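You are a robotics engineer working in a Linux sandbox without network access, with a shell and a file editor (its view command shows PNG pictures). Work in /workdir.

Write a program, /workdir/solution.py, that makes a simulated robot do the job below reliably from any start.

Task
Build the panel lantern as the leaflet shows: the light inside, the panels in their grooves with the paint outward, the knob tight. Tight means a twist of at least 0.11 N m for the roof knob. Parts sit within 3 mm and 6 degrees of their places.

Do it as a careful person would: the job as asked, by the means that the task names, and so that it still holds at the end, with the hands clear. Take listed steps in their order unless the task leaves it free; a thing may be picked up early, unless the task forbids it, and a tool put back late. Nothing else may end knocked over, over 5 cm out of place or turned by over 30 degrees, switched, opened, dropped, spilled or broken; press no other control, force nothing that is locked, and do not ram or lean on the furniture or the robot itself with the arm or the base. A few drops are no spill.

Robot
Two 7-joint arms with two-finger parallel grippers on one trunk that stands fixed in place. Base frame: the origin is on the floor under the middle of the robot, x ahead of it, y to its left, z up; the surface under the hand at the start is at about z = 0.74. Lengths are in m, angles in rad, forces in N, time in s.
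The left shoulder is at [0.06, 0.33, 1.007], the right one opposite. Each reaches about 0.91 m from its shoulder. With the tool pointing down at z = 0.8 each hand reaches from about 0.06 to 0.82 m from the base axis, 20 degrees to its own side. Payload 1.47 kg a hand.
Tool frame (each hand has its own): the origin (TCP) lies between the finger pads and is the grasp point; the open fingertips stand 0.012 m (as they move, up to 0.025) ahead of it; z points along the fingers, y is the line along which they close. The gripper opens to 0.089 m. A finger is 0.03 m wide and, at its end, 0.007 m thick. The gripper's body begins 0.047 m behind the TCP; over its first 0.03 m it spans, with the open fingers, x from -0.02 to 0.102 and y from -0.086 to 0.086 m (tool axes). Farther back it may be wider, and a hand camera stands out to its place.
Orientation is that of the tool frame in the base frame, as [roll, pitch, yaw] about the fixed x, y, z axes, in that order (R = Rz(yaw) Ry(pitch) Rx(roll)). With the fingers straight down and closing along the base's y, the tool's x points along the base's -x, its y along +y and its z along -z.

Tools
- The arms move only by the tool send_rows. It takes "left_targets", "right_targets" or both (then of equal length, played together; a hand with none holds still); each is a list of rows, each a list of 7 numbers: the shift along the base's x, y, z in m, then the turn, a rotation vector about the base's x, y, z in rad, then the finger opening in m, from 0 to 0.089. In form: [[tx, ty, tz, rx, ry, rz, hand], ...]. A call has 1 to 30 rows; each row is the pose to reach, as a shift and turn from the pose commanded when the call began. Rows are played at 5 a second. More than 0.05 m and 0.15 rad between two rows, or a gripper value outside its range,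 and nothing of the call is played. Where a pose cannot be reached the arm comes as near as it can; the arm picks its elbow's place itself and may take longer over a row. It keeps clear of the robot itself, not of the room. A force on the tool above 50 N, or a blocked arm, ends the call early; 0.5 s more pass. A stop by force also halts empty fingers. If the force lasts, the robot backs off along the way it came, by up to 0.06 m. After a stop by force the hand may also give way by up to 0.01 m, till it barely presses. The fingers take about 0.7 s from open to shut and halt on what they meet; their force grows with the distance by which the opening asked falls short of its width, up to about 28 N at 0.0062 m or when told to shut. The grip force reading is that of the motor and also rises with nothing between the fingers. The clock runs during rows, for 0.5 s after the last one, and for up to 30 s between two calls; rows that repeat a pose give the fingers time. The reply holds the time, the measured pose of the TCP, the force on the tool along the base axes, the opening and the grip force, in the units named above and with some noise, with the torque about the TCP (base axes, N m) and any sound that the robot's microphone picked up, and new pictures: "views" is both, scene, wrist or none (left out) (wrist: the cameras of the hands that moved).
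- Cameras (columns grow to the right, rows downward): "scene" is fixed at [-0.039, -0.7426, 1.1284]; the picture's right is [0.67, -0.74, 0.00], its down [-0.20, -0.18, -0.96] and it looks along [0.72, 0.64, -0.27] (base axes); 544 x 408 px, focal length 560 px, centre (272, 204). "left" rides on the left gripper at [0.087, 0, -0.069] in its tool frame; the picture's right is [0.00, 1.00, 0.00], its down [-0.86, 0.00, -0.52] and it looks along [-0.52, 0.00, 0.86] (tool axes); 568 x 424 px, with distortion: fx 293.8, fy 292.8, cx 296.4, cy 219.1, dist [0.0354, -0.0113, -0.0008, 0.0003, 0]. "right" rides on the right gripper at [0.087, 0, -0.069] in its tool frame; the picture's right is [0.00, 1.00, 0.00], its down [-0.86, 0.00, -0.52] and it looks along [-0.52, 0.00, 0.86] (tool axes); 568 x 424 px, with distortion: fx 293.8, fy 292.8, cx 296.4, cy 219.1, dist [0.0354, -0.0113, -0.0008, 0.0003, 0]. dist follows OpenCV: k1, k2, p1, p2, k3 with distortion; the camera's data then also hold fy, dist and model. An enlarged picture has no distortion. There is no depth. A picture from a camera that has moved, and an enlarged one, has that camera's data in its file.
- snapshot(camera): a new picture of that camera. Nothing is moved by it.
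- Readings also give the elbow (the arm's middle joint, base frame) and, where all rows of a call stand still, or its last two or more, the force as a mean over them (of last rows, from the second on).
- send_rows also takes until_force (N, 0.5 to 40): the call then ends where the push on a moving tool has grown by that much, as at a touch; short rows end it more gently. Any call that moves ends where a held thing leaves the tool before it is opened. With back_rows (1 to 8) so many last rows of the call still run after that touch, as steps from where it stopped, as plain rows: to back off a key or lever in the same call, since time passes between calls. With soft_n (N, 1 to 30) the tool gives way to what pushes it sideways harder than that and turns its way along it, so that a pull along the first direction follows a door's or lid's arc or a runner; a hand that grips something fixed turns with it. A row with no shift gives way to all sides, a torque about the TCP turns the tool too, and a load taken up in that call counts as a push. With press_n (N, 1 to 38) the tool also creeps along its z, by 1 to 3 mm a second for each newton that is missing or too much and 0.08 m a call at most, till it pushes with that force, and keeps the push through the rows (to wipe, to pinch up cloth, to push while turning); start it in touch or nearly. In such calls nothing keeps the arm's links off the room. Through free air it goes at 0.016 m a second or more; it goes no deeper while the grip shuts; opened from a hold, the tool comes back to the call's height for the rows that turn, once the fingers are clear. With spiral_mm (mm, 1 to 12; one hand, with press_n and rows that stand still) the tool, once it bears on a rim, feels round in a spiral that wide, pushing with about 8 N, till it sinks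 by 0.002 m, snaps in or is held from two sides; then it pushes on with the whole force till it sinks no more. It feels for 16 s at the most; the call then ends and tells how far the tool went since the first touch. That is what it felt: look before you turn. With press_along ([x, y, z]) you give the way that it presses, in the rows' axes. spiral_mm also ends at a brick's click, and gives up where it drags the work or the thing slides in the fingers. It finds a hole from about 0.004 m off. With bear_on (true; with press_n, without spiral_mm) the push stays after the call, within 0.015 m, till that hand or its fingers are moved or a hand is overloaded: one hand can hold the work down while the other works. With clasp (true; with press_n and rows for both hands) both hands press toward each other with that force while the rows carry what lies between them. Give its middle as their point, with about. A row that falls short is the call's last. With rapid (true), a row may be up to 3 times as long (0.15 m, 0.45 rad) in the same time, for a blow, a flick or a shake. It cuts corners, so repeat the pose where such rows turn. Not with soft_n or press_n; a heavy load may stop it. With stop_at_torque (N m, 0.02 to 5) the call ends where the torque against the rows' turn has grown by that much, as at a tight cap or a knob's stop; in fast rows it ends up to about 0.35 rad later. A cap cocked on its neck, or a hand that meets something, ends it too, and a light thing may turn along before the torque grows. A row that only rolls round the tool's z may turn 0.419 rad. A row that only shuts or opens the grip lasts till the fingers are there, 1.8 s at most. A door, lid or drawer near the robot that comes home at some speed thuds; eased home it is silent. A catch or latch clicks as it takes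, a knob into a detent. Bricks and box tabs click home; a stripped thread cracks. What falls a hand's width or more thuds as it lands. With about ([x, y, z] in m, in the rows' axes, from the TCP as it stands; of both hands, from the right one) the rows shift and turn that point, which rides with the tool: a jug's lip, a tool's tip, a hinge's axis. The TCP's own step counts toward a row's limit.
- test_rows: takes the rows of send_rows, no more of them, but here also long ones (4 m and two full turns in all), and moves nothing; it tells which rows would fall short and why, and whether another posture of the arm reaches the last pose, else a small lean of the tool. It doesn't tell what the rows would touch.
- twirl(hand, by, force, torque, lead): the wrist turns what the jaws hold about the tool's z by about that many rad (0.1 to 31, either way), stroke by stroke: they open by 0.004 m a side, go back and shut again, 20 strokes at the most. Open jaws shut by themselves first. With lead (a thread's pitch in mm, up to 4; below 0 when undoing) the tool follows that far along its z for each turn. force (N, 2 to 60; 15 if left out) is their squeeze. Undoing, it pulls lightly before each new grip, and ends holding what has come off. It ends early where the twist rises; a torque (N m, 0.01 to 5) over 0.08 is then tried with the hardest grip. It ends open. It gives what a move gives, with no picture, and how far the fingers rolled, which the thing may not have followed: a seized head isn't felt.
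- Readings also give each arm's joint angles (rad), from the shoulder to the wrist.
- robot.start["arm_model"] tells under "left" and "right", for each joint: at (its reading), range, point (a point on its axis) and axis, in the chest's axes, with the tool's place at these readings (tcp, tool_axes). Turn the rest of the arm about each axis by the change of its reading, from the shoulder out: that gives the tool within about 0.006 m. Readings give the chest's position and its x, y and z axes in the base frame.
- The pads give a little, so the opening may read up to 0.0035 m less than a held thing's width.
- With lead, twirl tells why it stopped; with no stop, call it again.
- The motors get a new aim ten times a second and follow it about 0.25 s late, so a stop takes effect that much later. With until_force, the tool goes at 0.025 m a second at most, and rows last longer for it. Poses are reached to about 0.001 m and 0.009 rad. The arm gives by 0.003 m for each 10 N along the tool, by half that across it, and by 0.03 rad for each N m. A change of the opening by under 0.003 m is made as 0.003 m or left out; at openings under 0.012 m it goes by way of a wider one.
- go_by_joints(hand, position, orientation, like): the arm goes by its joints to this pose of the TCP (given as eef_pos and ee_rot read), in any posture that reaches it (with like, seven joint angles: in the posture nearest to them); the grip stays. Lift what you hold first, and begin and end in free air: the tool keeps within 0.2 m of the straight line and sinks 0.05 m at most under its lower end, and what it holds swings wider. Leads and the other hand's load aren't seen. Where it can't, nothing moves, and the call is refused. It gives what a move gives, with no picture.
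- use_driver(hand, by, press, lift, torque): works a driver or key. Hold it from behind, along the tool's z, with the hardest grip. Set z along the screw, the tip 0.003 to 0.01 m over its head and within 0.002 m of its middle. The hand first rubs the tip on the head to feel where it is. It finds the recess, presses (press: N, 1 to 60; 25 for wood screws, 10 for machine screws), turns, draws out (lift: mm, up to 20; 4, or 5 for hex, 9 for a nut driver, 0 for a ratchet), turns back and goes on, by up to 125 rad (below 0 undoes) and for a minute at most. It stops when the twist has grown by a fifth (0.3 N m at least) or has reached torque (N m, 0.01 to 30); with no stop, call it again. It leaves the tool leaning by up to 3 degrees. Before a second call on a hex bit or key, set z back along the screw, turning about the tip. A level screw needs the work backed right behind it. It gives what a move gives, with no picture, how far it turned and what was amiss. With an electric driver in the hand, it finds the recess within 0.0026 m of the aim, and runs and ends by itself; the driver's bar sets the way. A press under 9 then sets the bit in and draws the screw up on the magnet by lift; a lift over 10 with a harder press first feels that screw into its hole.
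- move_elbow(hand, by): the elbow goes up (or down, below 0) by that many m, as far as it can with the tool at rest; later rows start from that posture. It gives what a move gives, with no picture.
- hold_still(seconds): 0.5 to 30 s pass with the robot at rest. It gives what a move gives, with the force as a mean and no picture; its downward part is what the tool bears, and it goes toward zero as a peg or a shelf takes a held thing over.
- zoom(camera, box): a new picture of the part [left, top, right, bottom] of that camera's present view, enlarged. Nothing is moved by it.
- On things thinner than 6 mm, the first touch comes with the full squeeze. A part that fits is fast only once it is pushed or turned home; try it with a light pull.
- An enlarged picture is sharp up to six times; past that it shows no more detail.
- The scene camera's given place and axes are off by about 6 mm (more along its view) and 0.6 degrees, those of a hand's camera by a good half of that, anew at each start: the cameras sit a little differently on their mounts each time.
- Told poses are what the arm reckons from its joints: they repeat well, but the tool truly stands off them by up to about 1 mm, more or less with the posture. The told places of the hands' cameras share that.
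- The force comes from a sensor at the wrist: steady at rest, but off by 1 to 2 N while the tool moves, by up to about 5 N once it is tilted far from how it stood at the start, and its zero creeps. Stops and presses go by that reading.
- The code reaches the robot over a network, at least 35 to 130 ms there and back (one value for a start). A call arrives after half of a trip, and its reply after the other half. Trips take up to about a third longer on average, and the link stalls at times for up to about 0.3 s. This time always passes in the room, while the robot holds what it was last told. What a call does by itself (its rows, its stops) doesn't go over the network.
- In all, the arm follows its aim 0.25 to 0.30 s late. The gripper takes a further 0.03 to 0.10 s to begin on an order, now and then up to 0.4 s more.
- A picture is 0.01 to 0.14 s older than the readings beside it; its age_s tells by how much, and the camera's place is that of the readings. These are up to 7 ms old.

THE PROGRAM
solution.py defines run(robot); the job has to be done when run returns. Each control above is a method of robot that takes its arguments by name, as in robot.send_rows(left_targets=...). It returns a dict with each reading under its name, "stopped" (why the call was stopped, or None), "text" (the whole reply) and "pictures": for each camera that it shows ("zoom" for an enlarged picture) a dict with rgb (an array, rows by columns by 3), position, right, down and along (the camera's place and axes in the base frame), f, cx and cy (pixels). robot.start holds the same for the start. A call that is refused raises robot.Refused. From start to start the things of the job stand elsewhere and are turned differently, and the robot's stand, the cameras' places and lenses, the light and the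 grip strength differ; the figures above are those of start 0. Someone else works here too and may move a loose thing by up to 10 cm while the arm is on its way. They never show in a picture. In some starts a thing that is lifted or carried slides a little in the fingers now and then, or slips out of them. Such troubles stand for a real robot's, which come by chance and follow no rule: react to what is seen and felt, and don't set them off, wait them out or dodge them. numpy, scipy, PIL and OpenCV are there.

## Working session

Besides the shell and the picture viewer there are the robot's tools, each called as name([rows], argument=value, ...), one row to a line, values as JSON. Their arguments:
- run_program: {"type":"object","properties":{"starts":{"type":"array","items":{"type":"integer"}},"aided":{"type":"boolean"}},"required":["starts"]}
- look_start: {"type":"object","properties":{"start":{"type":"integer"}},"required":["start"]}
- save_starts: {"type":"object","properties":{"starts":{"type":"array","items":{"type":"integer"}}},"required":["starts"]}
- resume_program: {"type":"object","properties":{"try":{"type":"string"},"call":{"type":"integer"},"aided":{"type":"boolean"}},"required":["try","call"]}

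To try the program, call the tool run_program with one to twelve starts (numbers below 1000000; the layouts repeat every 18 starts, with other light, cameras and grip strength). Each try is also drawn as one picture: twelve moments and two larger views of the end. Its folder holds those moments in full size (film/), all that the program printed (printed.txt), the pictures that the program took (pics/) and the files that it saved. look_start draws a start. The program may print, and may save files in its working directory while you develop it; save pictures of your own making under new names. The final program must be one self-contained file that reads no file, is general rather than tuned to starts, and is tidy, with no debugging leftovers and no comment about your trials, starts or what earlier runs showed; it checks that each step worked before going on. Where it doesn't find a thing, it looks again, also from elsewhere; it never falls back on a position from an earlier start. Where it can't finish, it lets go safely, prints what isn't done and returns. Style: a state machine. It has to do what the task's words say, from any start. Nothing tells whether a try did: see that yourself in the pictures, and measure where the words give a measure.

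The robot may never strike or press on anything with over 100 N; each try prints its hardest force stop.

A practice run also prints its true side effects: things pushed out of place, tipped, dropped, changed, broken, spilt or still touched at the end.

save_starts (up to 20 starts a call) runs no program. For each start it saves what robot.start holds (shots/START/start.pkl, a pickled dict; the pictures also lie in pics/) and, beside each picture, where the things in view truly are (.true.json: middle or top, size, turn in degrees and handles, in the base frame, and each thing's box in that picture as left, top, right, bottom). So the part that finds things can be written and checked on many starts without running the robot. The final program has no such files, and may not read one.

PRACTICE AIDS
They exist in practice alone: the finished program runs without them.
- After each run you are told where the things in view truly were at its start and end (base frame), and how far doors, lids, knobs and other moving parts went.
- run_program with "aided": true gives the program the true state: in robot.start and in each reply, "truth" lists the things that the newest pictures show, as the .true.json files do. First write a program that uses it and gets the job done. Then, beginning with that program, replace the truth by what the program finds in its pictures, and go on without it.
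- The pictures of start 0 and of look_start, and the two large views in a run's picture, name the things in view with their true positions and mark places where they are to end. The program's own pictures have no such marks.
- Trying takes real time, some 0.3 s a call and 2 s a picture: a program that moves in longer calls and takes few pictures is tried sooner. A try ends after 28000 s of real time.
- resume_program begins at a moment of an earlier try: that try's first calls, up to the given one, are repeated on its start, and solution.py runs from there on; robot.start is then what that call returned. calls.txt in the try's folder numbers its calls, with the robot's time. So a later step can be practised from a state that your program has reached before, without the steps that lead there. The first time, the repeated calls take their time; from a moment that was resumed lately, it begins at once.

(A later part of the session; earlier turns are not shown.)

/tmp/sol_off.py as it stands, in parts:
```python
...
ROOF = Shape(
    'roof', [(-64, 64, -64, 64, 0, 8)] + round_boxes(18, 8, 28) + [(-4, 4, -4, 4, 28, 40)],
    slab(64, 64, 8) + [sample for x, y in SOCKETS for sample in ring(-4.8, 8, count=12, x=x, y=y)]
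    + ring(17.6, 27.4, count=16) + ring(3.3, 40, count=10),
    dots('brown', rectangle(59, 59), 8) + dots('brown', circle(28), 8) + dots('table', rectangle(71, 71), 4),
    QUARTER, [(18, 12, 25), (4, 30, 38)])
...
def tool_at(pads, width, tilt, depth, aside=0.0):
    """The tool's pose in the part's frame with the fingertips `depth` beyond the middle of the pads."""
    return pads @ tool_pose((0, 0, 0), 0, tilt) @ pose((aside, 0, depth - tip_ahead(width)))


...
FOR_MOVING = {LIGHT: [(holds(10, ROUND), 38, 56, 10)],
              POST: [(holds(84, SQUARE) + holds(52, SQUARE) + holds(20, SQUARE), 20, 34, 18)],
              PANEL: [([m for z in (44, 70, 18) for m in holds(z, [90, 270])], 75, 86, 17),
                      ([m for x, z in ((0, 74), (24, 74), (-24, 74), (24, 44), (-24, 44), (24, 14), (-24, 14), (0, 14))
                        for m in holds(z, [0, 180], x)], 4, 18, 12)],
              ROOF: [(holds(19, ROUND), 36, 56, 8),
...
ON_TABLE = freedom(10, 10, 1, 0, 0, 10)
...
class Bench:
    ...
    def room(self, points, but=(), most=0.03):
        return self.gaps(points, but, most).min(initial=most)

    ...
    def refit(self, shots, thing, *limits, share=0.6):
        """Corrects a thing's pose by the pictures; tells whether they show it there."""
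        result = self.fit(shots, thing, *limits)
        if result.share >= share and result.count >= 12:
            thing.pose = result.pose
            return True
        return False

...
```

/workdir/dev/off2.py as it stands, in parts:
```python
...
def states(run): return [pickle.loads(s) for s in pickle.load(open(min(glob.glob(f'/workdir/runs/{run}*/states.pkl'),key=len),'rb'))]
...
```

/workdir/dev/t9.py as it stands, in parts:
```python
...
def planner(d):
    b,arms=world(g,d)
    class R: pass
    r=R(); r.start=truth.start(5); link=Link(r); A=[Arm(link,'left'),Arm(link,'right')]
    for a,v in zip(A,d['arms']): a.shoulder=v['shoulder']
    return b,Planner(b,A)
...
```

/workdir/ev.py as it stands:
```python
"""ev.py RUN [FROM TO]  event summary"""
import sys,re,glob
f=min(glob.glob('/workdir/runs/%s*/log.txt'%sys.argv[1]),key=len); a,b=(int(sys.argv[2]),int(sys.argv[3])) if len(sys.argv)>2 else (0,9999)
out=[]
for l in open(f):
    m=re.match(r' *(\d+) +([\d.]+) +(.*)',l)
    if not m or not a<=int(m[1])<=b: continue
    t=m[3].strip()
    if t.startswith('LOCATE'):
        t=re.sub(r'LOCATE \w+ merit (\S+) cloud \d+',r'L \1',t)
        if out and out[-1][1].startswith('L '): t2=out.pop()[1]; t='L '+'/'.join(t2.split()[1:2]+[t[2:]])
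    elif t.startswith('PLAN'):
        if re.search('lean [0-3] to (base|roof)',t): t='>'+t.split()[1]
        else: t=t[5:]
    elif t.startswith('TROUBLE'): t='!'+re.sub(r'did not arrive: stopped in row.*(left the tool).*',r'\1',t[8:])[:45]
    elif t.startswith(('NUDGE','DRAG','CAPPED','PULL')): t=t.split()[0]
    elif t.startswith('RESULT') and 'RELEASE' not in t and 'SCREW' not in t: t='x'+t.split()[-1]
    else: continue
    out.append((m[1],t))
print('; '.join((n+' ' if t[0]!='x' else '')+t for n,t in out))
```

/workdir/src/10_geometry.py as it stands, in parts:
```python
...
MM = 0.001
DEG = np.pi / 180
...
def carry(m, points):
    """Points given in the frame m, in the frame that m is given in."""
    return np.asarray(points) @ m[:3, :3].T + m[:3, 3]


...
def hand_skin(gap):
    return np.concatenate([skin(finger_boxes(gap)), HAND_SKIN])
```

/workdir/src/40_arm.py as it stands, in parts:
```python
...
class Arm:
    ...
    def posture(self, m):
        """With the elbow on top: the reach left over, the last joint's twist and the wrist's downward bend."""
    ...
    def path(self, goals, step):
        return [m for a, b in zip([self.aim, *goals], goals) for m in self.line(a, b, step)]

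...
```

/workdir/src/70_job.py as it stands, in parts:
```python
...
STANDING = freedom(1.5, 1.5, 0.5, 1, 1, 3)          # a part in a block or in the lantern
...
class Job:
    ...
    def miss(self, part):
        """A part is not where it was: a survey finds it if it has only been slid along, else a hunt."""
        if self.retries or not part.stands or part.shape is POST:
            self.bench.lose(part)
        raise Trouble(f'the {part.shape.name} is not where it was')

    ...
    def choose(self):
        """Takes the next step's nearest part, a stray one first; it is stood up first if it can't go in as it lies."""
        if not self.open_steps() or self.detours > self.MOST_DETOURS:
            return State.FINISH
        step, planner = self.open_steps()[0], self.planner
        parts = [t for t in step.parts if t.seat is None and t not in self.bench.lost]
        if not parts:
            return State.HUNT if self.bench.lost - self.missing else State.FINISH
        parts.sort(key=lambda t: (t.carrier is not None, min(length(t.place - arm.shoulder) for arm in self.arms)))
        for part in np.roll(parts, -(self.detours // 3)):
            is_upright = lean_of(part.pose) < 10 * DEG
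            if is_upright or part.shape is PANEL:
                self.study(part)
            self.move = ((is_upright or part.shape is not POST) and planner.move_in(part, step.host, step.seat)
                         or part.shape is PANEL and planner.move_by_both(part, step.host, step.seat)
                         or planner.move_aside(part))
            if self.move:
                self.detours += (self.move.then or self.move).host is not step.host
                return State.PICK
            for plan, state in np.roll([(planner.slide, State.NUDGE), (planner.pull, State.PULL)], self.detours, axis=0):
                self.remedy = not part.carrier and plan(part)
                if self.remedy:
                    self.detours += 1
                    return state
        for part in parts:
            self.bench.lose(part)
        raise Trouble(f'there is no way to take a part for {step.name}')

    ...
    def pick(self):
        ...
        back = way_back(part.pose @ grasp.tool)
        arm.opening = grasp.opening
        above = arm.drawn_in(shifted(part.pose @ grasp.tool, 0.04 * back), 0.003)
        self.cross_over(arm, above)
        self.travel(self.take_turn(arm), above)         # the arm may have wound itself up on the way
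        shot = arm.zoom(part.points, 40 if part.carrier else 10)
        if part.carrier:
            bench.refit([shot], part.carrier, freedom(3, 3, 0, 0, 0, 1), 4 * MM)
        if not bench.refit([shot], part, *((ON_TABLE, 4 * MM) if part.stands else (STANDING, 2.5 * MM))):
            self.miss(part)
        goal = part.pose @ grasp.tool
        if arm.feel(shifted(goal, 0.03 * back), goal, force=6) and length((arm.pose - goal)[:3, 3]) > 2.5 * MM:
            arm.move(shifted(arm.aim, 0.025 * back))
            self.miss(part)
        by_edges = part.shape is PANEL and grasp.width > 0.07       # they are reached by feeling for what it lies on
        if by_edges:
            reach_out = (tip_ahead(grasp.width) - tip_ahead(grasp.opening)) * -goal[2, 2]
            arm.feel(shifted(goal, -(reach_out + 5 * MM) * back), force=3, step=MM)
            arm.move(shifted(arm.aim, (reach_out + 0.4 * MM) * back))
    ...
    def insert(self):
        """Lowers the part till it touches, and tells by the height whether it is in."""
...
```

View /tmp/m1.png

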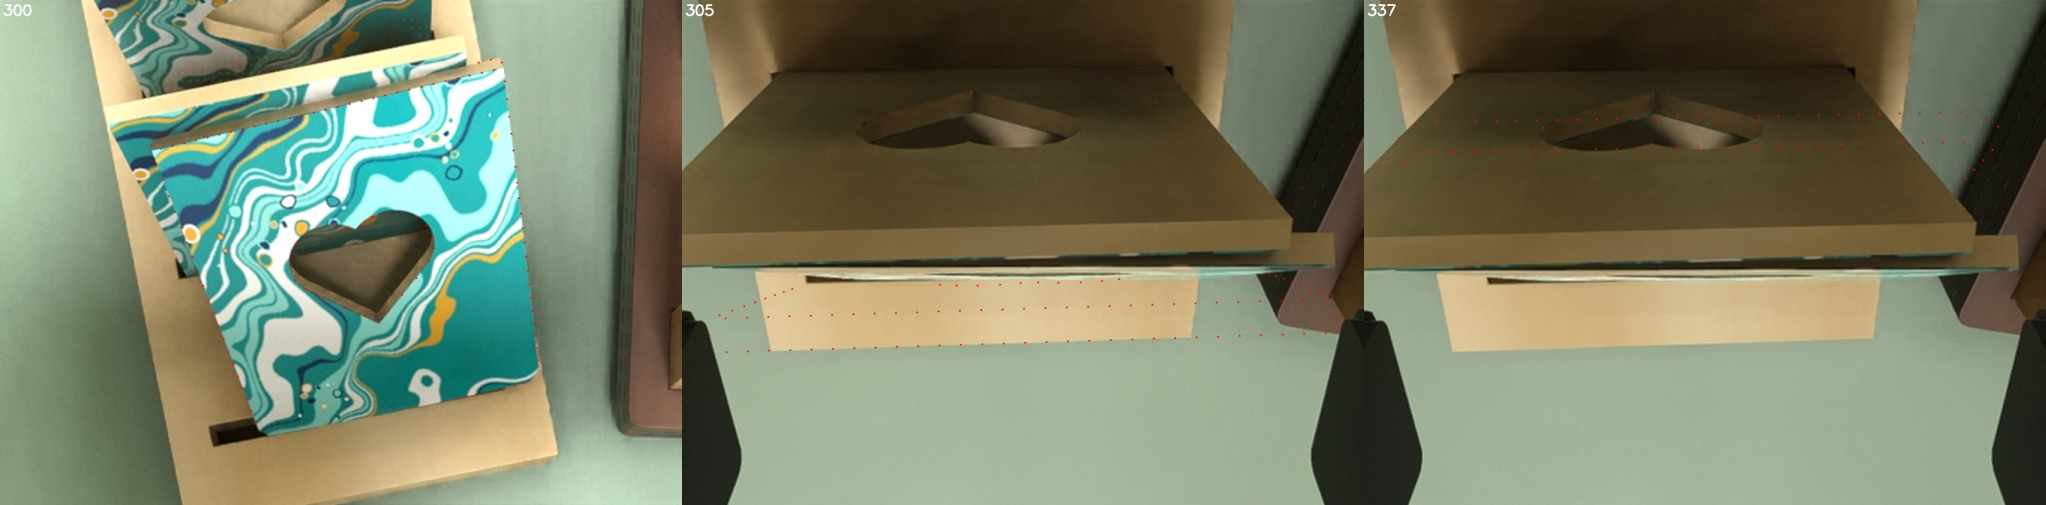

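```bash
cd /workdir; cp -r src /tmp/src_bak9; cat dev/ed.py; cat build.py; cat dev/drop.py dev/want.py; cat src/40_arm.py | sed -n 1,227p
```

```text
def sub(f,a,b):
    f='/workdir/'+f; s=open(f).read(); assert s.count(a)==1,(f,a[:80],s.count(a)); open(f,'w').write(s.replace(a,b))
def cut(f,a,z,b):
    """replace from a up to (not including) z"""
    f='/workdir/'+f; s=open(f).read(); assert s.count(a)==1,(f,a[:80],s.count(a)); i=s.index(a); j=s.index(z,i+1) if z else len(s); open(f,'w').write(s[:i]+b+s[j:])
G,S,V,A,B,P,J,D='src/10_geometry.py','src/20_shapes.py','src/30_vision.py','src/40_arm.py','src/50_bench.py','src/60_plan.py','src/70_job.py','dev/debug.py'
"""build.py final | dev [RUN CALL [STATE]] [+extra.py]"""
import sys,glob,pickle,base64
src=''.join(open(f).read() for f in sorted(glob.glob('/workdir/src/*.py')))
args=[a for a in sys.argv[1:] if a[0]!='+']
if args[0]=='dev':
    src+=open('/workdir/dev/debug.py').read()
    if len(args)>1:
        S=[s for s in pickle.load(open(f'/workdir/runs/{args[1]}/states.pkl','rb')) if pickle.loads(s)['call']==int(args[2]) and (len(args)<4 or pickle.loads(s)['state']==args[3])]
        print([pickle.loads(s)['state'] for s in S])
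        src=src.replace('RESUME=None','RESUME=%r'%base64.b64encode(S[0]).decode())
    for a in sys.argv[1:]:
        if a[0]=='+': src+='\n'+open(a[1:]).read()
compile(src,'s','exec'); open('/workdir/solution.py','w').write(src)
_DICE=[None]; _DROPPED=set()
def _force_drop(self):
    """opens the fingers somewhere on the way"""
    m=self.move; arm=self.take_turn(m.arm); dice=_DICE[0]
    hover=shifted(m.target@inverse(m.part.local),(m.entry+8*MM)*UP)
    route=self.planner.route(arm,hover,self.body(arm)); path=arm.path(route[0]+route[1],0.035)
    k=int(dice.integers(len(path))); n=len(path); path=(path+[path[-1]]*2)[:k+2]
    if k>26: arm.play(path[:k-26]); path=path[k-26:]; k=26
    rows=[[*map(float,(p-arm.aim)[:3,3]),*map(float,turn_between(arm.aim,p)),0.0 if i<k else min(.089,m.grasp.width+0.008)] for i,p in enumerate(path)]
    self.link.call('send_rows',**{arm.side+'_targets':rows[:30]}); arm.aim=arm.pose; arm.opening=0.0; arm.set_fingers(0)
    log('FORCED DROP',m.part.shape.name,k,'of',n)
    raise Trouble('forced drop')
_al=Job.align
def _align(self):
    m=self.move
    if _DICE[0] is None: _DICE[0]=np.random.default_rng(int(self.arms[1].mount[0,3]*1e7)%100000+globals().get('SEED',0))
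    if m.part not in _DROPPED and m.host in (self.bench.base,self.bench.roof):
        _DROPPED.add(m.part)
        if _DICE[0].random()<ODDS[m.part.shape.name]: _force_drop(self)
    return _al(self)
Job.align=_align
_ch=Job.choose
def _choose(self):
    if self.link.readings['time_s']>CAP: log('CAPPED'); return State.FINISH
    return _ch(self)
Job.choose=_choose
ODDS=dict(light=.25,post=.25,panel=.4,roof=.5,knob=.3); CAP=2200

# ---------------------------------------------------------------- arms

class Link:
    """The robot and its newest readings."""

    def __init__(self, robot):
        self.robot = robot
        self.readings = robot.start

    def call(self, name, **arguments):
        try:
            reply = getattr(self.robot, name)(**arguments)
        except self.robot.Refused as refusal:
            raise Trouble(f'{name} was refused: {refusal}') from None
        if 'left_eef_pos' in reply:
            self.readings = reply
        return reply


Posture = collections.namedtuple('Posture', 'spare twist bend')


class Arm:
    OPEN = 0.089
    UPPER, FORE = 0.2977, 0.3512
    SPAN = 0.646            # shoulder to wrist, all but stretched
    TOOL = 0.2467           # wrist to TCP, along the tool
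    CRANK = 0.076           # wrist to TCP, across the tool
    MOST_TWIST = 2.45       # of the last joint

    def __init__(self, link, side):
        self.link, self.side = link, side
        self.sign = 1 if side == 'left' else -1
        start = link.robot.start
        self.shoulder = np.add(start['chest position'], start['arm_model'][side]['point'][0])
        self.lens = {key: start['pictures'][side][key] for key in ('f', 'cx', 'cy')}
        self.picture_size = np.array(start['pictures'][side]['rgb'].shape[1::-1])
        self.camera = inverse(self.pose) @ camera_pose(start['pictures'][side])
        self.mount = np.eye(4)          # the camera's true pose in its told frame
        self.calibrated = self.parked = self.fell_short = False
        self.shortfalls = []            # poses that it did not reach
        self.table_colour = None
        self.dice = np.random.default_rng(0)
        self.opening = self.OPEN
        self.aim = self.pose            # the commanded pose

    def reading(self, name):
        return np.array(self.link.readings[f'{self.side}_{name}'])

    @property
    def pose(self):
        m = pose(self.reading('eef_pos'))
        m[:3, :3] = Rotation.from_euler('xyz', self.reading('ee_rot')).as_matrix()
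        return m

    @property
    def gap(self):
        return float(self.reading('finger_gap'))

    def bearing(self, place):
        return np.arctan2(place[1] - self.shoulder[1], place[0] - self.shoulder[0])

    def posture(self, m):
        """With the elbow on top: the reach left over, the last joint's twist and the wrist's downward bend."""
        line = m[:3, 3] - self.TOOL * m[:3, 2] - self.shoulder
        x, y, z = line @ m[:3, :3]
        wrist = line - self.CRANK * m[:3, :2] @ (x, y) / np.hypot(x, y)
        span, level = length(wrist), np.hypot(*wrist[:2])
        corner = np.arccos(np.clip((span ** 2 + self.FORE ** 2 - self.UPPER ** 2) / (2 * span * self.FORE), -1, 1))
        forearm_dip = corner + 0.22 - np.arctan2(wrist[2], level)
        tool_dip = np.arctan2(-m[2, 2], m[:2, 2] @ wrist[:2] / level)
        return Posture(self.SPAN - span, np.arctan2(y, x), tool_dip - forearm_dip)

    def reaches(self, m, spare=0.0):
        posture = self.posture(m)
        return posture.spare >= spare and abs(posture.twist) <= self.MOST_TWIST

    @property
    def wound_up(self):
        """Whether the elbow or the wrist has wandered far from its usual posture."""
        joints = self.reading('joint angles')
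        return self.fell_short or np.abs(joints[[0, 2, 4]]).max() > 1.8 or joints[5] < 0

    def inward(self, m):
        way = (self.shoulder - m[:3, 3]) * (1, 1, 0)
        return way / length(way)

    def drawn_in(self, m, spare=0.008):
        """The pose, moved level toward the shoulder as far as the reach needs."""
        for step in np.arange(0, 0.3, 0.004):
            nearer = shifted(m, step * self.inward(m))
            if self.posture(nearer).spare >= spare:
                return nearer
        raise Trouble('a pose is out of reach')

    def line(self, a, b, step, turn_step=0.13):
        """Poses from a to b, turning the way round that the last joint allows."""
        first, last = tool_angles(a), tool_angles(b)
        for angles, m in ((first, a), (last, b)):
            bearing = self.bearing(m[:3, 3])
            angles[0] = bearing + wrap(angles[0] - bearing)
        way = b[:3, 3] - a[:3, 3]
        count = int(max(1, np.ceil(length(way) / step - 0.01), np.ceil(length(last - first) / turn_step)))
        return [tool_pose(a[:3, 3] + way * k / count, *(first + (last - first) * k / count))
                for k in range(1, count + 1)]

    def play(self, path, opening=None, **options):
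        """Goes through the poses; returns why it stopped early, or None."""
        if opening is not None:
            self.opening = float(np.clip(opening, 0, self.OPEN))
        while path:
            if length((path[0] - self.aim)[:3, 3]) > 0.045 or length(turn_between(self.aim, path[0])) > 0.145:
                path = self.line(self.aim, path[0], 0.02) + path[1:]
            rows = []
            for m in path[:30]:
                turn = turn_between(self.aim, m)
                if rows and length(turn) > 2.8:
                    break
                rows.append([float(v) for v in (*(m[:3, 3] - self.aim[:3, 3]), *turn, self.opening)])
            reply = self.link.call('send_rows', **{f'{self.side}_targets': rows}, **options)
            asked, got = path[len(rows) - 1], self.pose
            astray = length((got - asked)[:3, 3]) > 2.5 * MM or length(turn_between(asked, got)) > 0.016
            self.aim = got if astray or reply['stopped'] else asked
            if reply['stopped']:
                return reply['stopped']
            path = path[len(rows):]
        return None

    def path(self, goals, step):
        return [m for a, b in zip([self.aim, *goals], goals) for m in self.line(a, b, step)]

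    def fall_short(self, goal):
        self.fell_short = True
        self.shortfalls.append(goal)
        raise Trouble(f'the {self.side} hand does not reach where it should')

    def move(self, *goals, step=0.035, within=4 * MM):
        """Goes through free air by way of the goals and comes to rest."""
        for is_retry in (False, True):
            if is_retry:
                self.link.call('move_elbow', hand=self.side, by=0.15)       # a lowered elbow shortens the reach
                self.aim, goals = self.pose, goals[-1:]
            stopped = self.play(self.path(goals, step) + [goals[-1]])
            if stopped:
                raise Trouble(f'the {self.side} hand did not arrive: {stopped}')
            if length((self.pose - goals[-1])[:3, 3]) < within:
                return
        self.fall_short(goals[-1])

    def feel(self, *goals, force, step=5 * MM):
        """Goes slowly by way of the goals; tells whether a touch stopped it."""
        before, way = self.reading('contact_force'), (goals[-1] - self.aim)[:3, 3]
        stopped = self.play(self.path(goals, step), until_force=force)
        if stopped and 'left the tool' in stopped:
            raise Trouble(f'the {self.side} hand lost what it held')
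        if (before - self.reading('contact_force')) @ way > 0.75 * force * length(way):
            self.aim, stopped = self.pose, 'a touch at the very end'
        if not stopped and length((self.pose - goals[-1])[:3, 3]) > 8 * MM:
            self.fall_short(goals[-1])
        return stopped is not None

    def wipe(self, by, force):
        """Goes level while it bears down lightly; tells whether a touch stopped it."""
        path = self.path([shifted(self.aim, by)], length(by) / 30)
        return self.play(path, until_force=force, press_n=4, press_along=[0, 0, -1]) is not None

    def home_in(self, goal, points, tolerance, unloaded):
        """Brings points (in the tool frame) to where they are at the goal, seen from above.

        The arm takes poses only in steps of about 1 mm and half a degree, but tells them more finely.
        So poses near the goal are tried until one is good. Tells whether the tool bears on something:
        `unloaded` is the upward force that it reads in free air.
        """
        middle, bias = pose(carry(goal, points).mean(0)), np.zeros(3)
        for attempt in range(16):
            if self.reading('contact_force')[2] > unloaded + 1.5 and attempt:
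                return True
            miss = (carry(self.pose, points) - carry(goal, points)) * (1, 1, 0)
            if abs(self.pose[2, 3] - goal[2, 3]) < 1.2 * MM and np.abs(miss).max() < tolerance * (1 + attempt / 20):
                break
            bias += 0.4 * miss.mean(0) * (attempt > 0)
            lean = pose(turn=self.dice.uniform(-0.35, 0.35, 3) * DEG * (attempt > 0))
            near = shifted(middle @ lean @ inverse(middle) @ goal, -bias)
            self.move(shifted(near, self.dice.uniform((-1, -1, 1), (1, 1, 2)) * MM), near)
        return False

    def set_fingers(self, opening):
        self.play([self.aim], opening)

    def twirl(self, by, torque):
        """Turns what the jaws hold along an M8 thread; tells whether the twist rose to the torque."""
        stopped = self.link.call('twirl', hand=self.side, by=by, lead=float(1.25 * np.sign(by)), torque=torque)['stopped']
        self.aim, self.opening = self.pose, self.gap
        return stopped is not None and 'twist' in stopped

    def unwind(self, goal):
        """Goes to the goal by the joints, into the posture with the elbow on top; stays if there is no such way."""
        bearing = self.bearing(goal[:3, 3])
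        like = [-self.sign * bearing, 0.1, 0, 1.8, 0, 1.3, self.sign * wrap(tool_angles(goal)[0] - bearing)]
        with contextlib.suppress(Trouble):
            self.link.call('go_by_joints', hand=self.side, position=goal[:3, 3].tolist(), like=[float(v) for v in like],
                           orientation=Rotation.from_matrix(goal[:3, :3]).as_euler('xyz').tolist())
        self.aim, self.fell_short = self.pose, False

    def snapshot(self):
        return Shot(self.link.call('snapshot', camera=self.side)['pictures'][self.side], self)

    def zoom(self, points, margin=10):
        """An enlarged picture that holds the points."""
        local = carry(inverse(self.pose @ self.camera @ self.mount), points)
        pixels = local[:, :2] / np.maximum(local[:, 2:], 0.01) * self.lens['f'] + (self.lens['cx'], self.lens['cy'])
        low, high = (np.clip(p, 0, self.picture_size) for p in (pixels.min(0) - margin, pixels.max(0) + margin))
        size = self.picture_size * max(((high - low) / self.picture_size).max(), 0.2)
        low = np.clip((low + high - size) / 2, 0, self.picture_size - size)
        reply = self.link.call('zoom', camera=self.side, box=[int(v) for v in (*low, *(low + size))])
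        return Shot(reply['pictures']['zoom'], self)

    def looking_at(self, point, heading, tilt, distance):
        """The tool pose that has the point in the middle of the picture, or above it where the wrist bends no further."""
        eye = point - distance * (tool_pose(point, heading, tilt) @ self.camera)[:3, 2]
        for less in np.arange(0, 26, 5) * DEG:
            m = tool_pose(point, heading, tilt - less)
            m = shifted(m, eye - (m @ self.camera)[:3, 3])
            if self.posture(m).bend > 0.2:
                break
        return m
```

```bash
cd /workdir; cat > dev/e23.py <<'E'
import sys; sys.path.insert(0,'dev'); from ed import *
sub(J,"""        if not bench.refit([shot], part, *((ON_TABLE, 4 * MM) if part.stands else (STANDING, 2.5 * MM))):
            self.miss(part)
        goal""","""        is_seen = bench.refit([shot], part, *((ON_TABLE, 4 * MM) if part.stands else (STANDING, 2.5 * MM)))
        if not is_seen and (part.stands or part.carrier):       # a fallen one may lie edge-on; the fingers tell
            self.miss(part)
        goal""")
sub(J,"np.roll(parts, -(self.detours // 3))","np.roll(parts, -((self.detours + self.retries) // 4))")
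E
python3 dev/e23.py; grep -n "def hand_boxes" -A32 src/20_shapes.py src/10_geometry.py | cut -d- -f3- | head -60; cat dev/t15.py dev/t9.py dev/t17.py
```

```text
src/10_geometry.py:180:def hand_boxes(gap):
    return np.concatenate([finger_boxes(gap), HAND_BOXES])


@functools.cache
def hand_skin(gap):
    return np.concatenate([skin(finger_boxes(gap)), HAND_SKIN])

from t9 import *
for run,call,kind in (('032_start114',464,'knob'),('032_start116',468,'knob'),('032_start116',424,'knob'),('032_start117',377,'panel'),('032_start109',314,'post'),('032_start108',448,'panel')):
    d=[s for s in states(run) if s['call']<=call and s['state']=='CHOOSE'][-1]; b,P=planner(d)
    for part in [p for p in b.parts if p.shape.name==kind and p.seat is None and p not in b.lost and (p.carrier is None or kind=='post')]:
        G=P.grasps_anyhow(part); ok=[(a,k) for a in P.arms for k in G if P.strain(a,part.pose@k.tool,.025)<np.inf]
        free=lambda k:all(b.is_free(carry(shifted(part.pose@k.tool,s*way_back(part.pose@k.tool)),hand_skin(k.opening)),part).all() for s in (0,.015,.03))
        hand=[(a,k) for a,k in ok if free(k)]
        cp=[(a,k) for a,k in hand if P.can_pick(a,part,k)]
        print(run,call,part.middle.round(3),'lean %d'%np.degrees(lean_of(part.pose)),'axis %d'%np.degrees(np.arctan2(part.pose[1,2],part.pose[0,2])),'grasps',len(G),'free',sum(map(free,G)),'reach',len(ok),'both',len(hand),'pick',len(cp),'room %.1f'%(b.room(part.points,[part])*1000),'lifted',[round(b.room(part.points+h*UP,[part])*1000,1) for h in(.03,.06,.09,.12)])
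        if len(cp)<3:
            print('   free ones:',[(np.degrees(tool_angles(part.pose@k.tool)).round().astype(int).tolist(),[(round(p.spare*1000),round(p.twist,1),round(p.bend,1)) for p in (a.posture(part.pose@k.tool) for a in P.arms)]) for k in G if free(k)][:6])
from off2 import *
g=load(); globals().update({k:v for k,v in g.items() if k[0]!='_'})
import truth
def planner(d):
    b,arms=world(g,d)
    class R: pass
    r=R(); r.start=truth.start(5); link=Link(r); A=[Arm(link,'left'),Arm(link,'right')]
    for a,v in zip(A,d['arms']): a.shoulder=v['shoulder']
    return b,Planner(b,A)
if __name__=='__main__':
  for d in (states('026_start5')[-2],[s for s in states('027_start1') if s['state']=='NUDGE'][0]):
    b,P=planner(d)
    part=[p for p in b.panels if p.seat is None][0]; print(part.middle,np.degrees(lean_of(part.pose)),part.pose[2,:3],b.panel_block.place,b.base.place)
    t=time.time(); print([w[:2].round(2).tolist() for w in P.ways_out(part)[:5]]); a,m,way=P.nudge(part); print(a.side,m[:3,3],np.degrees(tool_angles(m)),way,time.time()-t)
from t9 import *
import sys
for run,call,kind in (('032_start114',464,'knob'),('032_start116',468,'knob'),('032_start116',424,'knob'),('032_start109',314,'post'),('032_start108',448,'panel'),('028_start6',319,'panel')):
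    d=[s for s in states(run) if s['call']<=call and s['state']=='CHOOSE'][-1]; b,P=planner(d)
    for part in [p for p in b.parts if p.shape.name==kind and p.seat is None and p not in b.lost and p.carrier is None]:
        t=time.time(); mv=P.move_aside(part); sl=None if mv else P.slide(part)
        print(run,d['call'],part.middle.round(3),'lean %d'%np.degrees(lean_of(part.pose)), mv and (mv.arm.side,mv.target[:3,3].round(3),'lean %d axis %d'%(np.degrees(lean_of(mv.target)),np.degrees(np.arctan2(mv.target[1,2],mv.target[0,2])))), sl and (sl.arm.side,np.degrees(tool_angles(sl.start)).round(),(sl.way*1000).round(),sl.is_hooked),'%.0fs'%(time.time()-t))
```

```bash
cd /workdir; sed -n 155,187p src/10_geometry.py; cat dev/off2.py | head -30; cd dev; cat > t19.py <<'E'
from t9 import *
d=[s for s in states('043_start231') if s['state']=='CHOOSE'][-1]; b,P=planner(d)
part=b.roof; m=part.pose; print(part.middle, m[:3,2], b.base.place)
for places,w,o,h in FOR_MOVING[ROOF][1:]:
  for pads in places:
    for tilt in range(-180,180,10):
      t=m@tool_at(pads,w*MM,tilt*DEG,0)
      if t[2,2]<-0.4 and t[2,3]>0.785:
        print(t[:3,3].round(3),t[:3,2].round(2),t[:3,0].round(2),'low %.0f'%(1000*(carry(t,hand_skin(o*MM))[:,2].min()-.74)),'room %.0f'%(1000*b.room(carry(t,hand_skin(o*MM)),[part])),[np.round(a.posture(t),2).tolist() for a in P.arms])
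E
python3 t19.py
```

```text
    return ((enter < leave) & (enter < 1) & (leave > 0)).any(1)


def tip_ahead(gap):
    """How far the fingertips stand ahead of the TCP."""
    return 0.0247 - 0.0127 * (max(gap, 0) / 0.089) ** 2.6


def finger_boxes(gap):
    g, tip = gap / 2 / MM, tip_ahead(gap) / MM
    spans = []
    for s in (1, -1):
        spans += [(-15, 15, s * g, s * (g + 7), tip - 52, tip),
                  (-10, 10, s * g, s * (g + 15), tip - 50, tip - 12),
                  (-14, 14, s * g, s * (g + 22), tip - 60, tip - 42),
                  (-9, 9, s * g, s * (g + 38), tip - 72, tip - 52),
                  (-9, 9, s * g, s * (55 + 0.72 * g), tip - 100, tip - 61)]
    return boxes(*spans)


HAND_BOXES = boxes((-30, 30, -52, 52, -160, -47), (-56, -30, -20, 20, -118, -72),
                   (66, 104, -22, 22, -102, -58), (30, 80, -8, 8, -125, -82), (-45, 45, -45, 45, -290, -160))
HAND_SKIN = skin(HAND_BOXES, 12 * MM)


def hand_boxes(gap):
    return np.concatenate([finger_boxes(gap), HAND_BOXES])


@functools.cache
def hand_skin(gap):
    return np.concatenate([skin(finger_boxes(gap)), HAND_SKIN])

from off import *
import json
def states(run): return [pickle.loads(s) for s in pickle.load(open(min(glob.glob(f'/workdir/runs/{run}*/states.pkl'),key=len),'rb'))]
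def world(g,d):
    b=g['Bench'](); arms=[]
    for v in d['arms']:
        a=FakeArm(v['aim']); vars(a).update(v); arms.append(a)
    T=b.all+arms; b.lost=set(); b.table=d['table']
    for t,(c,l,lost) in zip(b.all,d['things']):
        t.carrier,t.local=(None if c is None else T[c]),l
        if lost: b.lost.add(t)
    for t,s in zip(b.all,d.get('seats',[])): t.seat=s
    b.fallen={T[i] for i in d.get('fallen',[])}
    return b,arms
def shot(g,run,n,arm,gap=None):
    R=min(glob.glob(f'/workdir/runs/{run}*'),key=len)
    calls=[int(l.split()[0]) for l in open(R+'/calls.txt') if l.split()[-1] in('zoom','snapshot')]
    files=sorted(glob.glob(R+'/pics/*.png'),key=lambda f:int(f.split('/')[-1].split('_')[0]))
    f=files[calls.index(n)-len(calls)]
    p=json.load(open(f[:-3]+'json')); p['rgb']=cv2.imread(f)[...,::-1].copy()
    arm.pose=g['camera_pose'](p)@g['inverse'](arm.camera); arm.gap=arm.opening if gap is None else gap
    return g['Shot'](p,arm)
[ 0.53826903 -0.22866869  0.75956417] [ 0.05289978  0.46320011 -0.88467354] [ 0.54993269 -0.07175114  0.74085109]
[ 0.557 -0.175  0.807] [-0.58 -0.71 -0.4 ] [ 0.81 -0.54 -0.23] low 23 room -8 [[-0.01, 0.04, 1.69], [-0.04, -0.64, 2.41]]
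[ 0.553 -0.173  0.808] [-0.43 -0.79 -0.44] [ 0.9  -0.4  -0.16] low 26 room -10 [[0.04, 0.04, 0.92], [-0.0, -0.59, 2.35]]
[ 0.549 -0.171  0.808] [-0.27 -0.85 -0.46] [ 0.96 -0.26 -0.08] low 28 room -7 [[0.09, 0.05, 0.34], [0.03, -0.55, 1.98]]
[ 0.545 -0.17   0.809] [-0.1  -0.88 -0.47] [ 0.99 -0.11  0.  ] low 29 room -3 [[0.13, 0.06, -0.09], [0.07, -0.54, 1.76]]
[ 0.54  -0.17   0.808] [ 0.08 -0.89 -0.46] [1.   0.04 0.08] low 28 room -8 [[0.16, 0.07, -0.4], [0.11, -0.53, 1.56]]
[ 0.536 -0.171  0.808] [ 0.25 -0.86 -0.44] [0.97 0.2  0.16] low 26 room -7 [[0.18, 0.09, -0.62], [0.15, -0.54, 1.35]]
[ 0.532 -0.172  0.807] [ 0.41 -0.82 -0.4 ] [0.91 0.34 0.23] low 23 room -9 [[0.19, 0.14, -0.78], [0.19, -0.56, 1.09]]
[ 0.532 -0.172  0.807] [ 0.41 -0.82 -0.4 ] [-0.91 -0.34 -0.23] low 23 room -9 [[0.19, -3.0, -0.78], [0.19, 2.58, 1.09]]
[ 0.536 -0.171  0.808] [ 0.25 -0.86 -0.44] [-0.97 -0.2  -0.16] low 26 room -7 [[0.18, -3.05, -0.62], [0.15, 2.6, 1.35]]
[ 0.54  -0.17   0.808] [ 0.08 -0.89 -0.46] [-1.   -0.04 -0.08] low 28 room -7 [[0.16, -3.07, -0.4], [0.11, 2.61, 1.56]]
[ 0.545 -0.17   0.809] [-0.1  -0.88 -0.47] [-0.99  0.11 -0.  ] low 29 room -3 [[0.13, -3.08, -0.09], [0.07, 2.61, 1.76]]
[ 0.549 -0.171  0.808] [-0.27 -0.85 -0.46] [-0.96  0.26  0.08] low 28 room -7 [[0.09, -3.09, 0.34], [0.03, 2.59, 1.98]]
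[ 0.553 -0.173  0.808] [-0.43 -0.79 -0.44] [-0.9   0.4   0.16] low 26 room -10 [[0.04, -3.1, 0.92], [-0.0, 2.55, 2.35]]
[ 0.557 -0.175  0.807] [-0.58 -0.71 -0.4 ] [-0.81  0.54  0.23] low 23 room -8 [[-0.01, -3.1, 1.69], [-0.04, 2.5, 2.41]]
[ 0.594 -0.221  0.785] [-0.27 -0.85 -0.46] [ 0.96 -0.26 -0.08] low 5 room -8 [[0.02, 0.05, 0.51], [0.02, -0.5, 1.96]]
[ 0.59  -0.22   0.785] [-0.1  -0.88 -0.47] [ 0.99 -0.11  0.  ] low 6 room -8 [[0.06, 0.05, 0.04], [0.06, -0.49, 1.69]]
[ 0.585 -0.22   0.785] [ 0.08 -0.89 -0.46] [1.   0.04 0.08] low 5 room -8 [[0.09, 0.06, -0.27], [0.1, -0.5, 1.44]]
[ 0.59  -0.22   0.785] [-0.1  -0.88 -0.47] [-0.99  0.11 -0.  ] low 6 room -8 [[0.06, -3.09, 0.04], [0.06, 2.65, 1.69]]
[ 0.594 -0.221  0.785] [-0.27 -0.85 -0.46] [-0.96  0.26  0.08] low 5 room -8 [[0.02, -3.1, 0.51], [0.02, 2.64, 1.96]]
[ 0.585 -0.22   0.785] [ 0.08 -0.89 -0.46] [-1.   -0.04 -0.08] low 5 room -8 [[0.09, -3.08, -0.27], [0.1, 2.65, 1.44]]
[ 0.49  -0.209  0.785] [-0.1  -0.88 -0.47] [ 0.99 -0.11  0.  ] low 6 room -8 [[0.14, 0.06, -0.29], [0.13, -0.59, 1.55]]
[ 0.49  -0.209  0.785] [-0.1  -0.88 -0.47] [-0.99  0.11 -0.  ] low 6 room -7 [[0.14, -3.08, -0.29], [0.13, 2.55, 1.55]]
```

```bash
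cd /workdir; python3 build.py dev 043_start234 298 CHOOSE
```

```text
['CHOOSE']
```

resume_program(try="043_start234", call=298, aided=true)

```text
start 234: the program ran to its end; ended at 1088 s after 253 calls; force stops 0; side effects: none; picture: runs/044_start234/film.png
truly, at the start (base frame, m): lantern base middle [0.704, -0.036, 0.751], turned 178.0 degrees; battery tea light middle [0.614, 0.244, 0.758], turned 39.0 degrees; grooved post middle [0.673, -0.194, 0.806], turned -82.0 degrees; grooved post middle [0.681, -0.253, 0.806], turned 98.0 degrees; grooved post middle [0.733, -0.186, 0.806], turned 8.0 degrees; grooved post middle [0.741, -0.245, 0.806], turned -172.0 degrees; poured panel middle [0.537, 0.118, 0.792], turned -81.0 degrees; poured panel middle [0.584, 0.126, 0.792], turned -81.0 degrees; poured panel middle [0.626, 0.133, 0.792], turned -81.0 degrees; poured panel middle [0.673, 0.14, 0.792], turned -81.0 degrees; lantern roof middle [0.657, -0.386, 0.76], turned 26.0 degrees; roof knob middle [0.549, -0.041, 0.754], turned -74.0 degrees; slotted block middle [0.605, 0.129, 0.751], turned -81.0 degrees; post block middle [0.707, -0.22, 0.752], turned -82.0 degrees
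truly, at the end (base frame, m): lantern base middle [0.588, -0.021, 0.751], turned 167.0 degrees; battery tea light middle [0.588, -0.021, 0.774], turned 25.0 degrees; grooved post middle [0.557, 0.031, 0.806], turned -103.0 degrees; grooved post middle [0.64, 0.011, 0.806], turned 167.0 degrees; grooved post middle [0.62, -0.073, 0.806], turned 77.0 degrees; grooved post middle [0.536, -0.052, 0.806], turned -13.0 degrees; poured panel middle [0.599, 0.021, 0.806], turned 166.0 degrees; poured panel middle [0.546, -0.01, 0.806], turned -104.0 degrees; poured panel middle [0.578, -0.063, 0.806], turned -14.0 degrees; poured panel middle [0.63, -0.031, 0.806], turned 76.0 degrees; lantern roof middle [0.588, -0.021, 0.872], turned -13.0 degrees; roof knob middle [0.588, -0.021, 0.895], turned -56.0 degrees
The lantern is built.
```

```bash
cd /workdir; python3 ev.py 044_start234 | tail -3; python3 build.py final; sed -n 1,50p solution.py; python3 - <<'E'
import ast,re,collections
s=open('/workdir/solution.py').read(); t=ast.parse(s)
words=collections.Counter(re.findall(r'[A-Za-z_]\w*',s))
names=set()
for n in ast.walk(t):
    if isinstance(n,(ast.FunctionDef,ast.ClassDef)): names.add(n.name)
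    if isinstance(n,ast.Name) and isinstance(n.ctx,ast.Store): names.add(n.id)
    if isinstance(n,ast.Attribute) and isinstance(n.ctx,ast.Store): names.add(n.attr)
    if isinstance(n,ast.alias): names.add(n.asname or n.name)
    if isinstance(n,ast.arg): names.add(n.arg)
print([n for n in names if words[n]==1])
L=s.split('\n'); print(len(L),[(i+1,len(l)) for i,l in enumerate(L) if len(l)>125])
print([l.strip() for l in L if 'print(' in l])
E
```

```text
300 panel lean 39 to table lean 65 w 75 ov 34; 340 L 0.75/0.77 mid 458 98 743 lean 91 T 0.5 0.3 -0.8 y1 t90; 342 panel lean 91 to hand right then base w 75 ov 26; 383 panel lean 9 to base w 4 ov 28; 436 >panel; 465 >panel; 510 >roof; 531 >knob
"""Builds the panel lantern: base, light, four posts, four panels, roof, knob.

Things are found by fitting their outlines to the pictures of the hands' cameras.
A state machine takes one part after the other through pick, align, insert and check.
Lengths are in m and angles in rad, unless a name or a comment says otherwise.
"""
import collections
import contextlib
import copy
import enum
import functools
import heapq
import itertools

import cv2
import numpy as np
from scipy.ndimage import gaussian_filter1d
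from scipy.sparse.csgraph import connected_components
from scipy.spatial import KDTree
from scipy.spatial.transform import Rotation

MM = 0.001
DEG = np.pi / 180
QUARTER = np.pi / 2
TABLE_Z = 0.74
UP = np.array([0.0, 0.0, 1.0])
CORNERS = ((1, 1), (-1, 1), (-1, -1), (1, -1))


class Trouble(Exception):
    """A step did not work."""


# ---------------------------------------------------------------- poses

def pose(place=(0, 0, 0), turn=(0, 0, 0)):
    """A 4 x 4 pose from a place and a rotation vector."""
    m = np.eye(4)
    m[:3, :3] = cv2.Rodrigues(np.array(turn, float))[0]
    m[:3, 3] = place
    return m


def upright(x, y, z, yaw=0.0):
    return pose((x, y, z), (0, 0, yaw))


def inverse(m):
    out = np.eye(4)
    out[:3, :3] = m[:3, :3].T
['choose', 'gauge', 'release', 'nudge', 'recover', 'drag', 'screw', 'arrange', 'finish', 'hand_over']
2159 [(231, 130), (488, 135), (1104, 129), (1128, 134), (1164, 126), (1182, 128), (1247, 126), (1318, 128), (1409, 131), (1433, 133), (1435, 129), (1438, 130), (1450, 130), (1460, 130), (1461, 130), (1524, 128), (1701, 129), (1811, 134)]
["print(f'{self.state.name}: {trouble}')", "print(f'HUNT: {trouble}')", "print(f'A {part.shape.name} is not found.')", "print(f'FINISH: {trouble}')", "print(f'Not done: {left}.' if left else 'The lantern is built.')"]
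```

```bash
cd /workdir; awk 'length>120 {print FILENAME":"FNR": "$0}' src/*.py | cut -c5-
```

```text
20_shapes.py:42:     half = [(0, 30.5), (14, 43.5)] + [(7 + 10 * np.cos(a), 50.5 + 10 * np.sin(a)) for a in np.arange(-25, 136, 20) * DEG]
20_shapes.py:44:         (s * ax, y, az), (s * bx, y, bz), (0, np.sign(y), 0), np.array([s * (az - bz), 0, bx - ax]) / np.hypot(bx - ax, bz - az))]
20_shapes.py:185: # Where a part can be held however it lies: poses of the pads, width, opening, and half the length that is there to hold.
30_vision.py:53:         seen = self.inside(self.project(points), 8) & ~hidden_by(points, eye, self.tool, fingers, 0 if 0.002 < self.gap < 0.01 else MM)
30_vision.py:92:         peaks = (slope >= np.roll(slope, 1, 1)) & (slope > np.roll(slope, -1, 1)) & (slope > 2) & (np.abs(offsets) <= width)
40_arm.py:193:         stopped = self.link.call('twirl', hand=self.side, by=by, lead=float(1.25 * np.sign(by)), torque=torque)['stopped']
40_arm.py:220:         """The tool pose that has the point in the middle of the picture, or above it where the wrist bends no further."""
50_bench.py:68:         """Fits a thing near its known pose; once panels hide the base, it counts as one with all that is built on it."""
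50_bench.py:72:         leans = (0, 1.4, -1.4, 2.8, -2.8, 4.2, -4.2, 6, -6, 8, -8) if shape is PANEL else [0]      # its edges lie close together
50_bench.py:96:                 places = [(m @ inverse(ROOF_SEAT), score) for m, score in search(shots, ROOF, low, high, z=TABLE_Z + ROOF_SEAT[2, 3])]
50_bench.py:132:             return share * count / (count + 60) * max((covered + 5) / (covered + 15), 0.8 * share ** 2), shifted(m, sunk * UP)
60_plan.py:12:     return [(far * np.array([np.cos(angle), np.sin(angle), 0]), far) for angle in np.arange(16) * 22.5 * DEG for far in lengths]
60_plan.py:77:         failures = sum(length((m - other)[:2, 3]) < 0.04 and length(turn_between(m, other)) < 0.3 for other in arm.shortfalls)
60_plan.py:105:         fits_in = (move for _, index, move in sorted(options, key=lambda option: option[0]) if can_pick(move.arm, index))
60_plan.py:113:         return self.best_move(part, choices or FOR_BUILDING[part.shape], host, lambda *_: seats, ENTRY[part.shape], holder)
60_plan.py:120:                     for m, place in zip(PANEL_SLOTS, places) for turn in (0, np.pi) if length(place - part.place) > 0.02]
60_plan.py:132:                 cost = self.strain(giver, giving, 0) + self.strain(then.arm, taking, 0) + max(giving[2, 2], taking[2, 2])
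60_plan.py:143:                 room = distance_to(carry(hold.tool, hand_skin(hold.opening)), grasp.tool, hand_boxes(grasp.opening)).min()
60_plan.py:148:         fits = (option for option in sorted(options, key=lambda option: option[0]) if self.can_pick(option[1], part, option[2]))
60_plan.py:169:                 free &= distance_to(tips[:, :12].reshape(-1, 3), inverse(tool), shape.solids).reshape(-1, 12).min(1) > MM
60_plan.py:178:                     out.append(Grasp(tool, pads, width, opening, 2 * half * held[best], freedom(2, 1.5, 2, 1, 3, 1), cost))
60_plan.py:239:             rub = max((before - bench.gaps(points + share * way, [part])).max() for share in np.arange(0.01, far + MM, 0.01) / far)
60_plan.py:263:             m = shifted(m, (part.middle - tip_ahead(0) * m[:3, 2]) * (1, 1, 0) + (floor - carry(m, hand_skin(0.0))[:, 2].min()) * UP)
60_plan.py:265:                 while min(distance_to(part.points, shifted(m, up * UP), fingers).min() for up in (0, 0.02, 0.05, 0.08)) < 4 * MM:
60_plan.py:268:                     if distance_to(part.points, shifted(m, 0.012 * ahead + aside * np.cross(UP, ahead)), fingers).min() < -2 * MM:
60_plan.py:280:                         and all(self.bench.is_free(carry(tool, hand), part).all() for tool in tools + self.way_up(arm, m, hand))):
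60_plan.py:290:             gain, stops = length(away + way) - length(away), [shifted(base.pose, share * way) for share in np.linspace(0.3, 1, 6)]
60_plan.py:291:             if (gain > 0.02 and self.base_spare(stops[-1]) > -0.004 and bench.inside_table(carry(stops[-1], BASE_CORNERS)) > 0.003
70_job.py:19: SEARCH = [(0, 0), (0, 0), (1.8, 0), (-1.8, 0), (0, 1.8), (0, -1.8), (3.2, 1), (-3.2, -1), (2, -2), (-2, 2), (4.5, 0), (-4.5, 0)]
70_job.py:127:             result = fit(shots, BASE, upright(*base.place[:2], TABLE_Z, yaw_of(base.pose)), freedom(10, 10, 0, 0, 0, 10),
70_job.py:142:                 if not any(bench.find([shot], bench.base) for shot in sorted(shots, key=lambda shot: shot.arm is not arm)):
70_job.py:196:             elif not hunches and not any(len(clump) > 25 and np.ptp(clump[:, 0], axis=0).max() < 0.2 for clump in clumps(cloud)):
70_job.py:264:         guesses = (shifted(part.pose @ pads @ pose((0, aside * MM, 0), (0, swing * DEG, 0)) @ inverse(pads), -down * MM * UP)
70_job.py:306:             if thing.carrier is None and thing not in bench.lost and distance_to(swept, thing.pose, thing.shape.solids).min() < 0.015:
70_job.py:323:         tilt = next((t for t in (0, 10 * DEG, 20 * DEG) if arm.reaches(shifted(in_recess(base.place, t), 0.04 * UP), 0.004)),
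70_job.py:364:             for plan, state in np.roll([(planner.slide, State.NUDGE), (planner.pull, State.PULL)], self.detours, axis=0):
70_job.py:490:             search = tolerance * np.array([*SEARCH[move.tries], 0]) @ upright(0, 0, 0, tool_angles(move.goal)[0])[:3, :3].T
70_job.py:561:         turned = [bench.roof.pose @ upright(0, 0, 0, turn * DEG) for turn in (-5, 0, -10, -15, -20)]    # it gives a little
```

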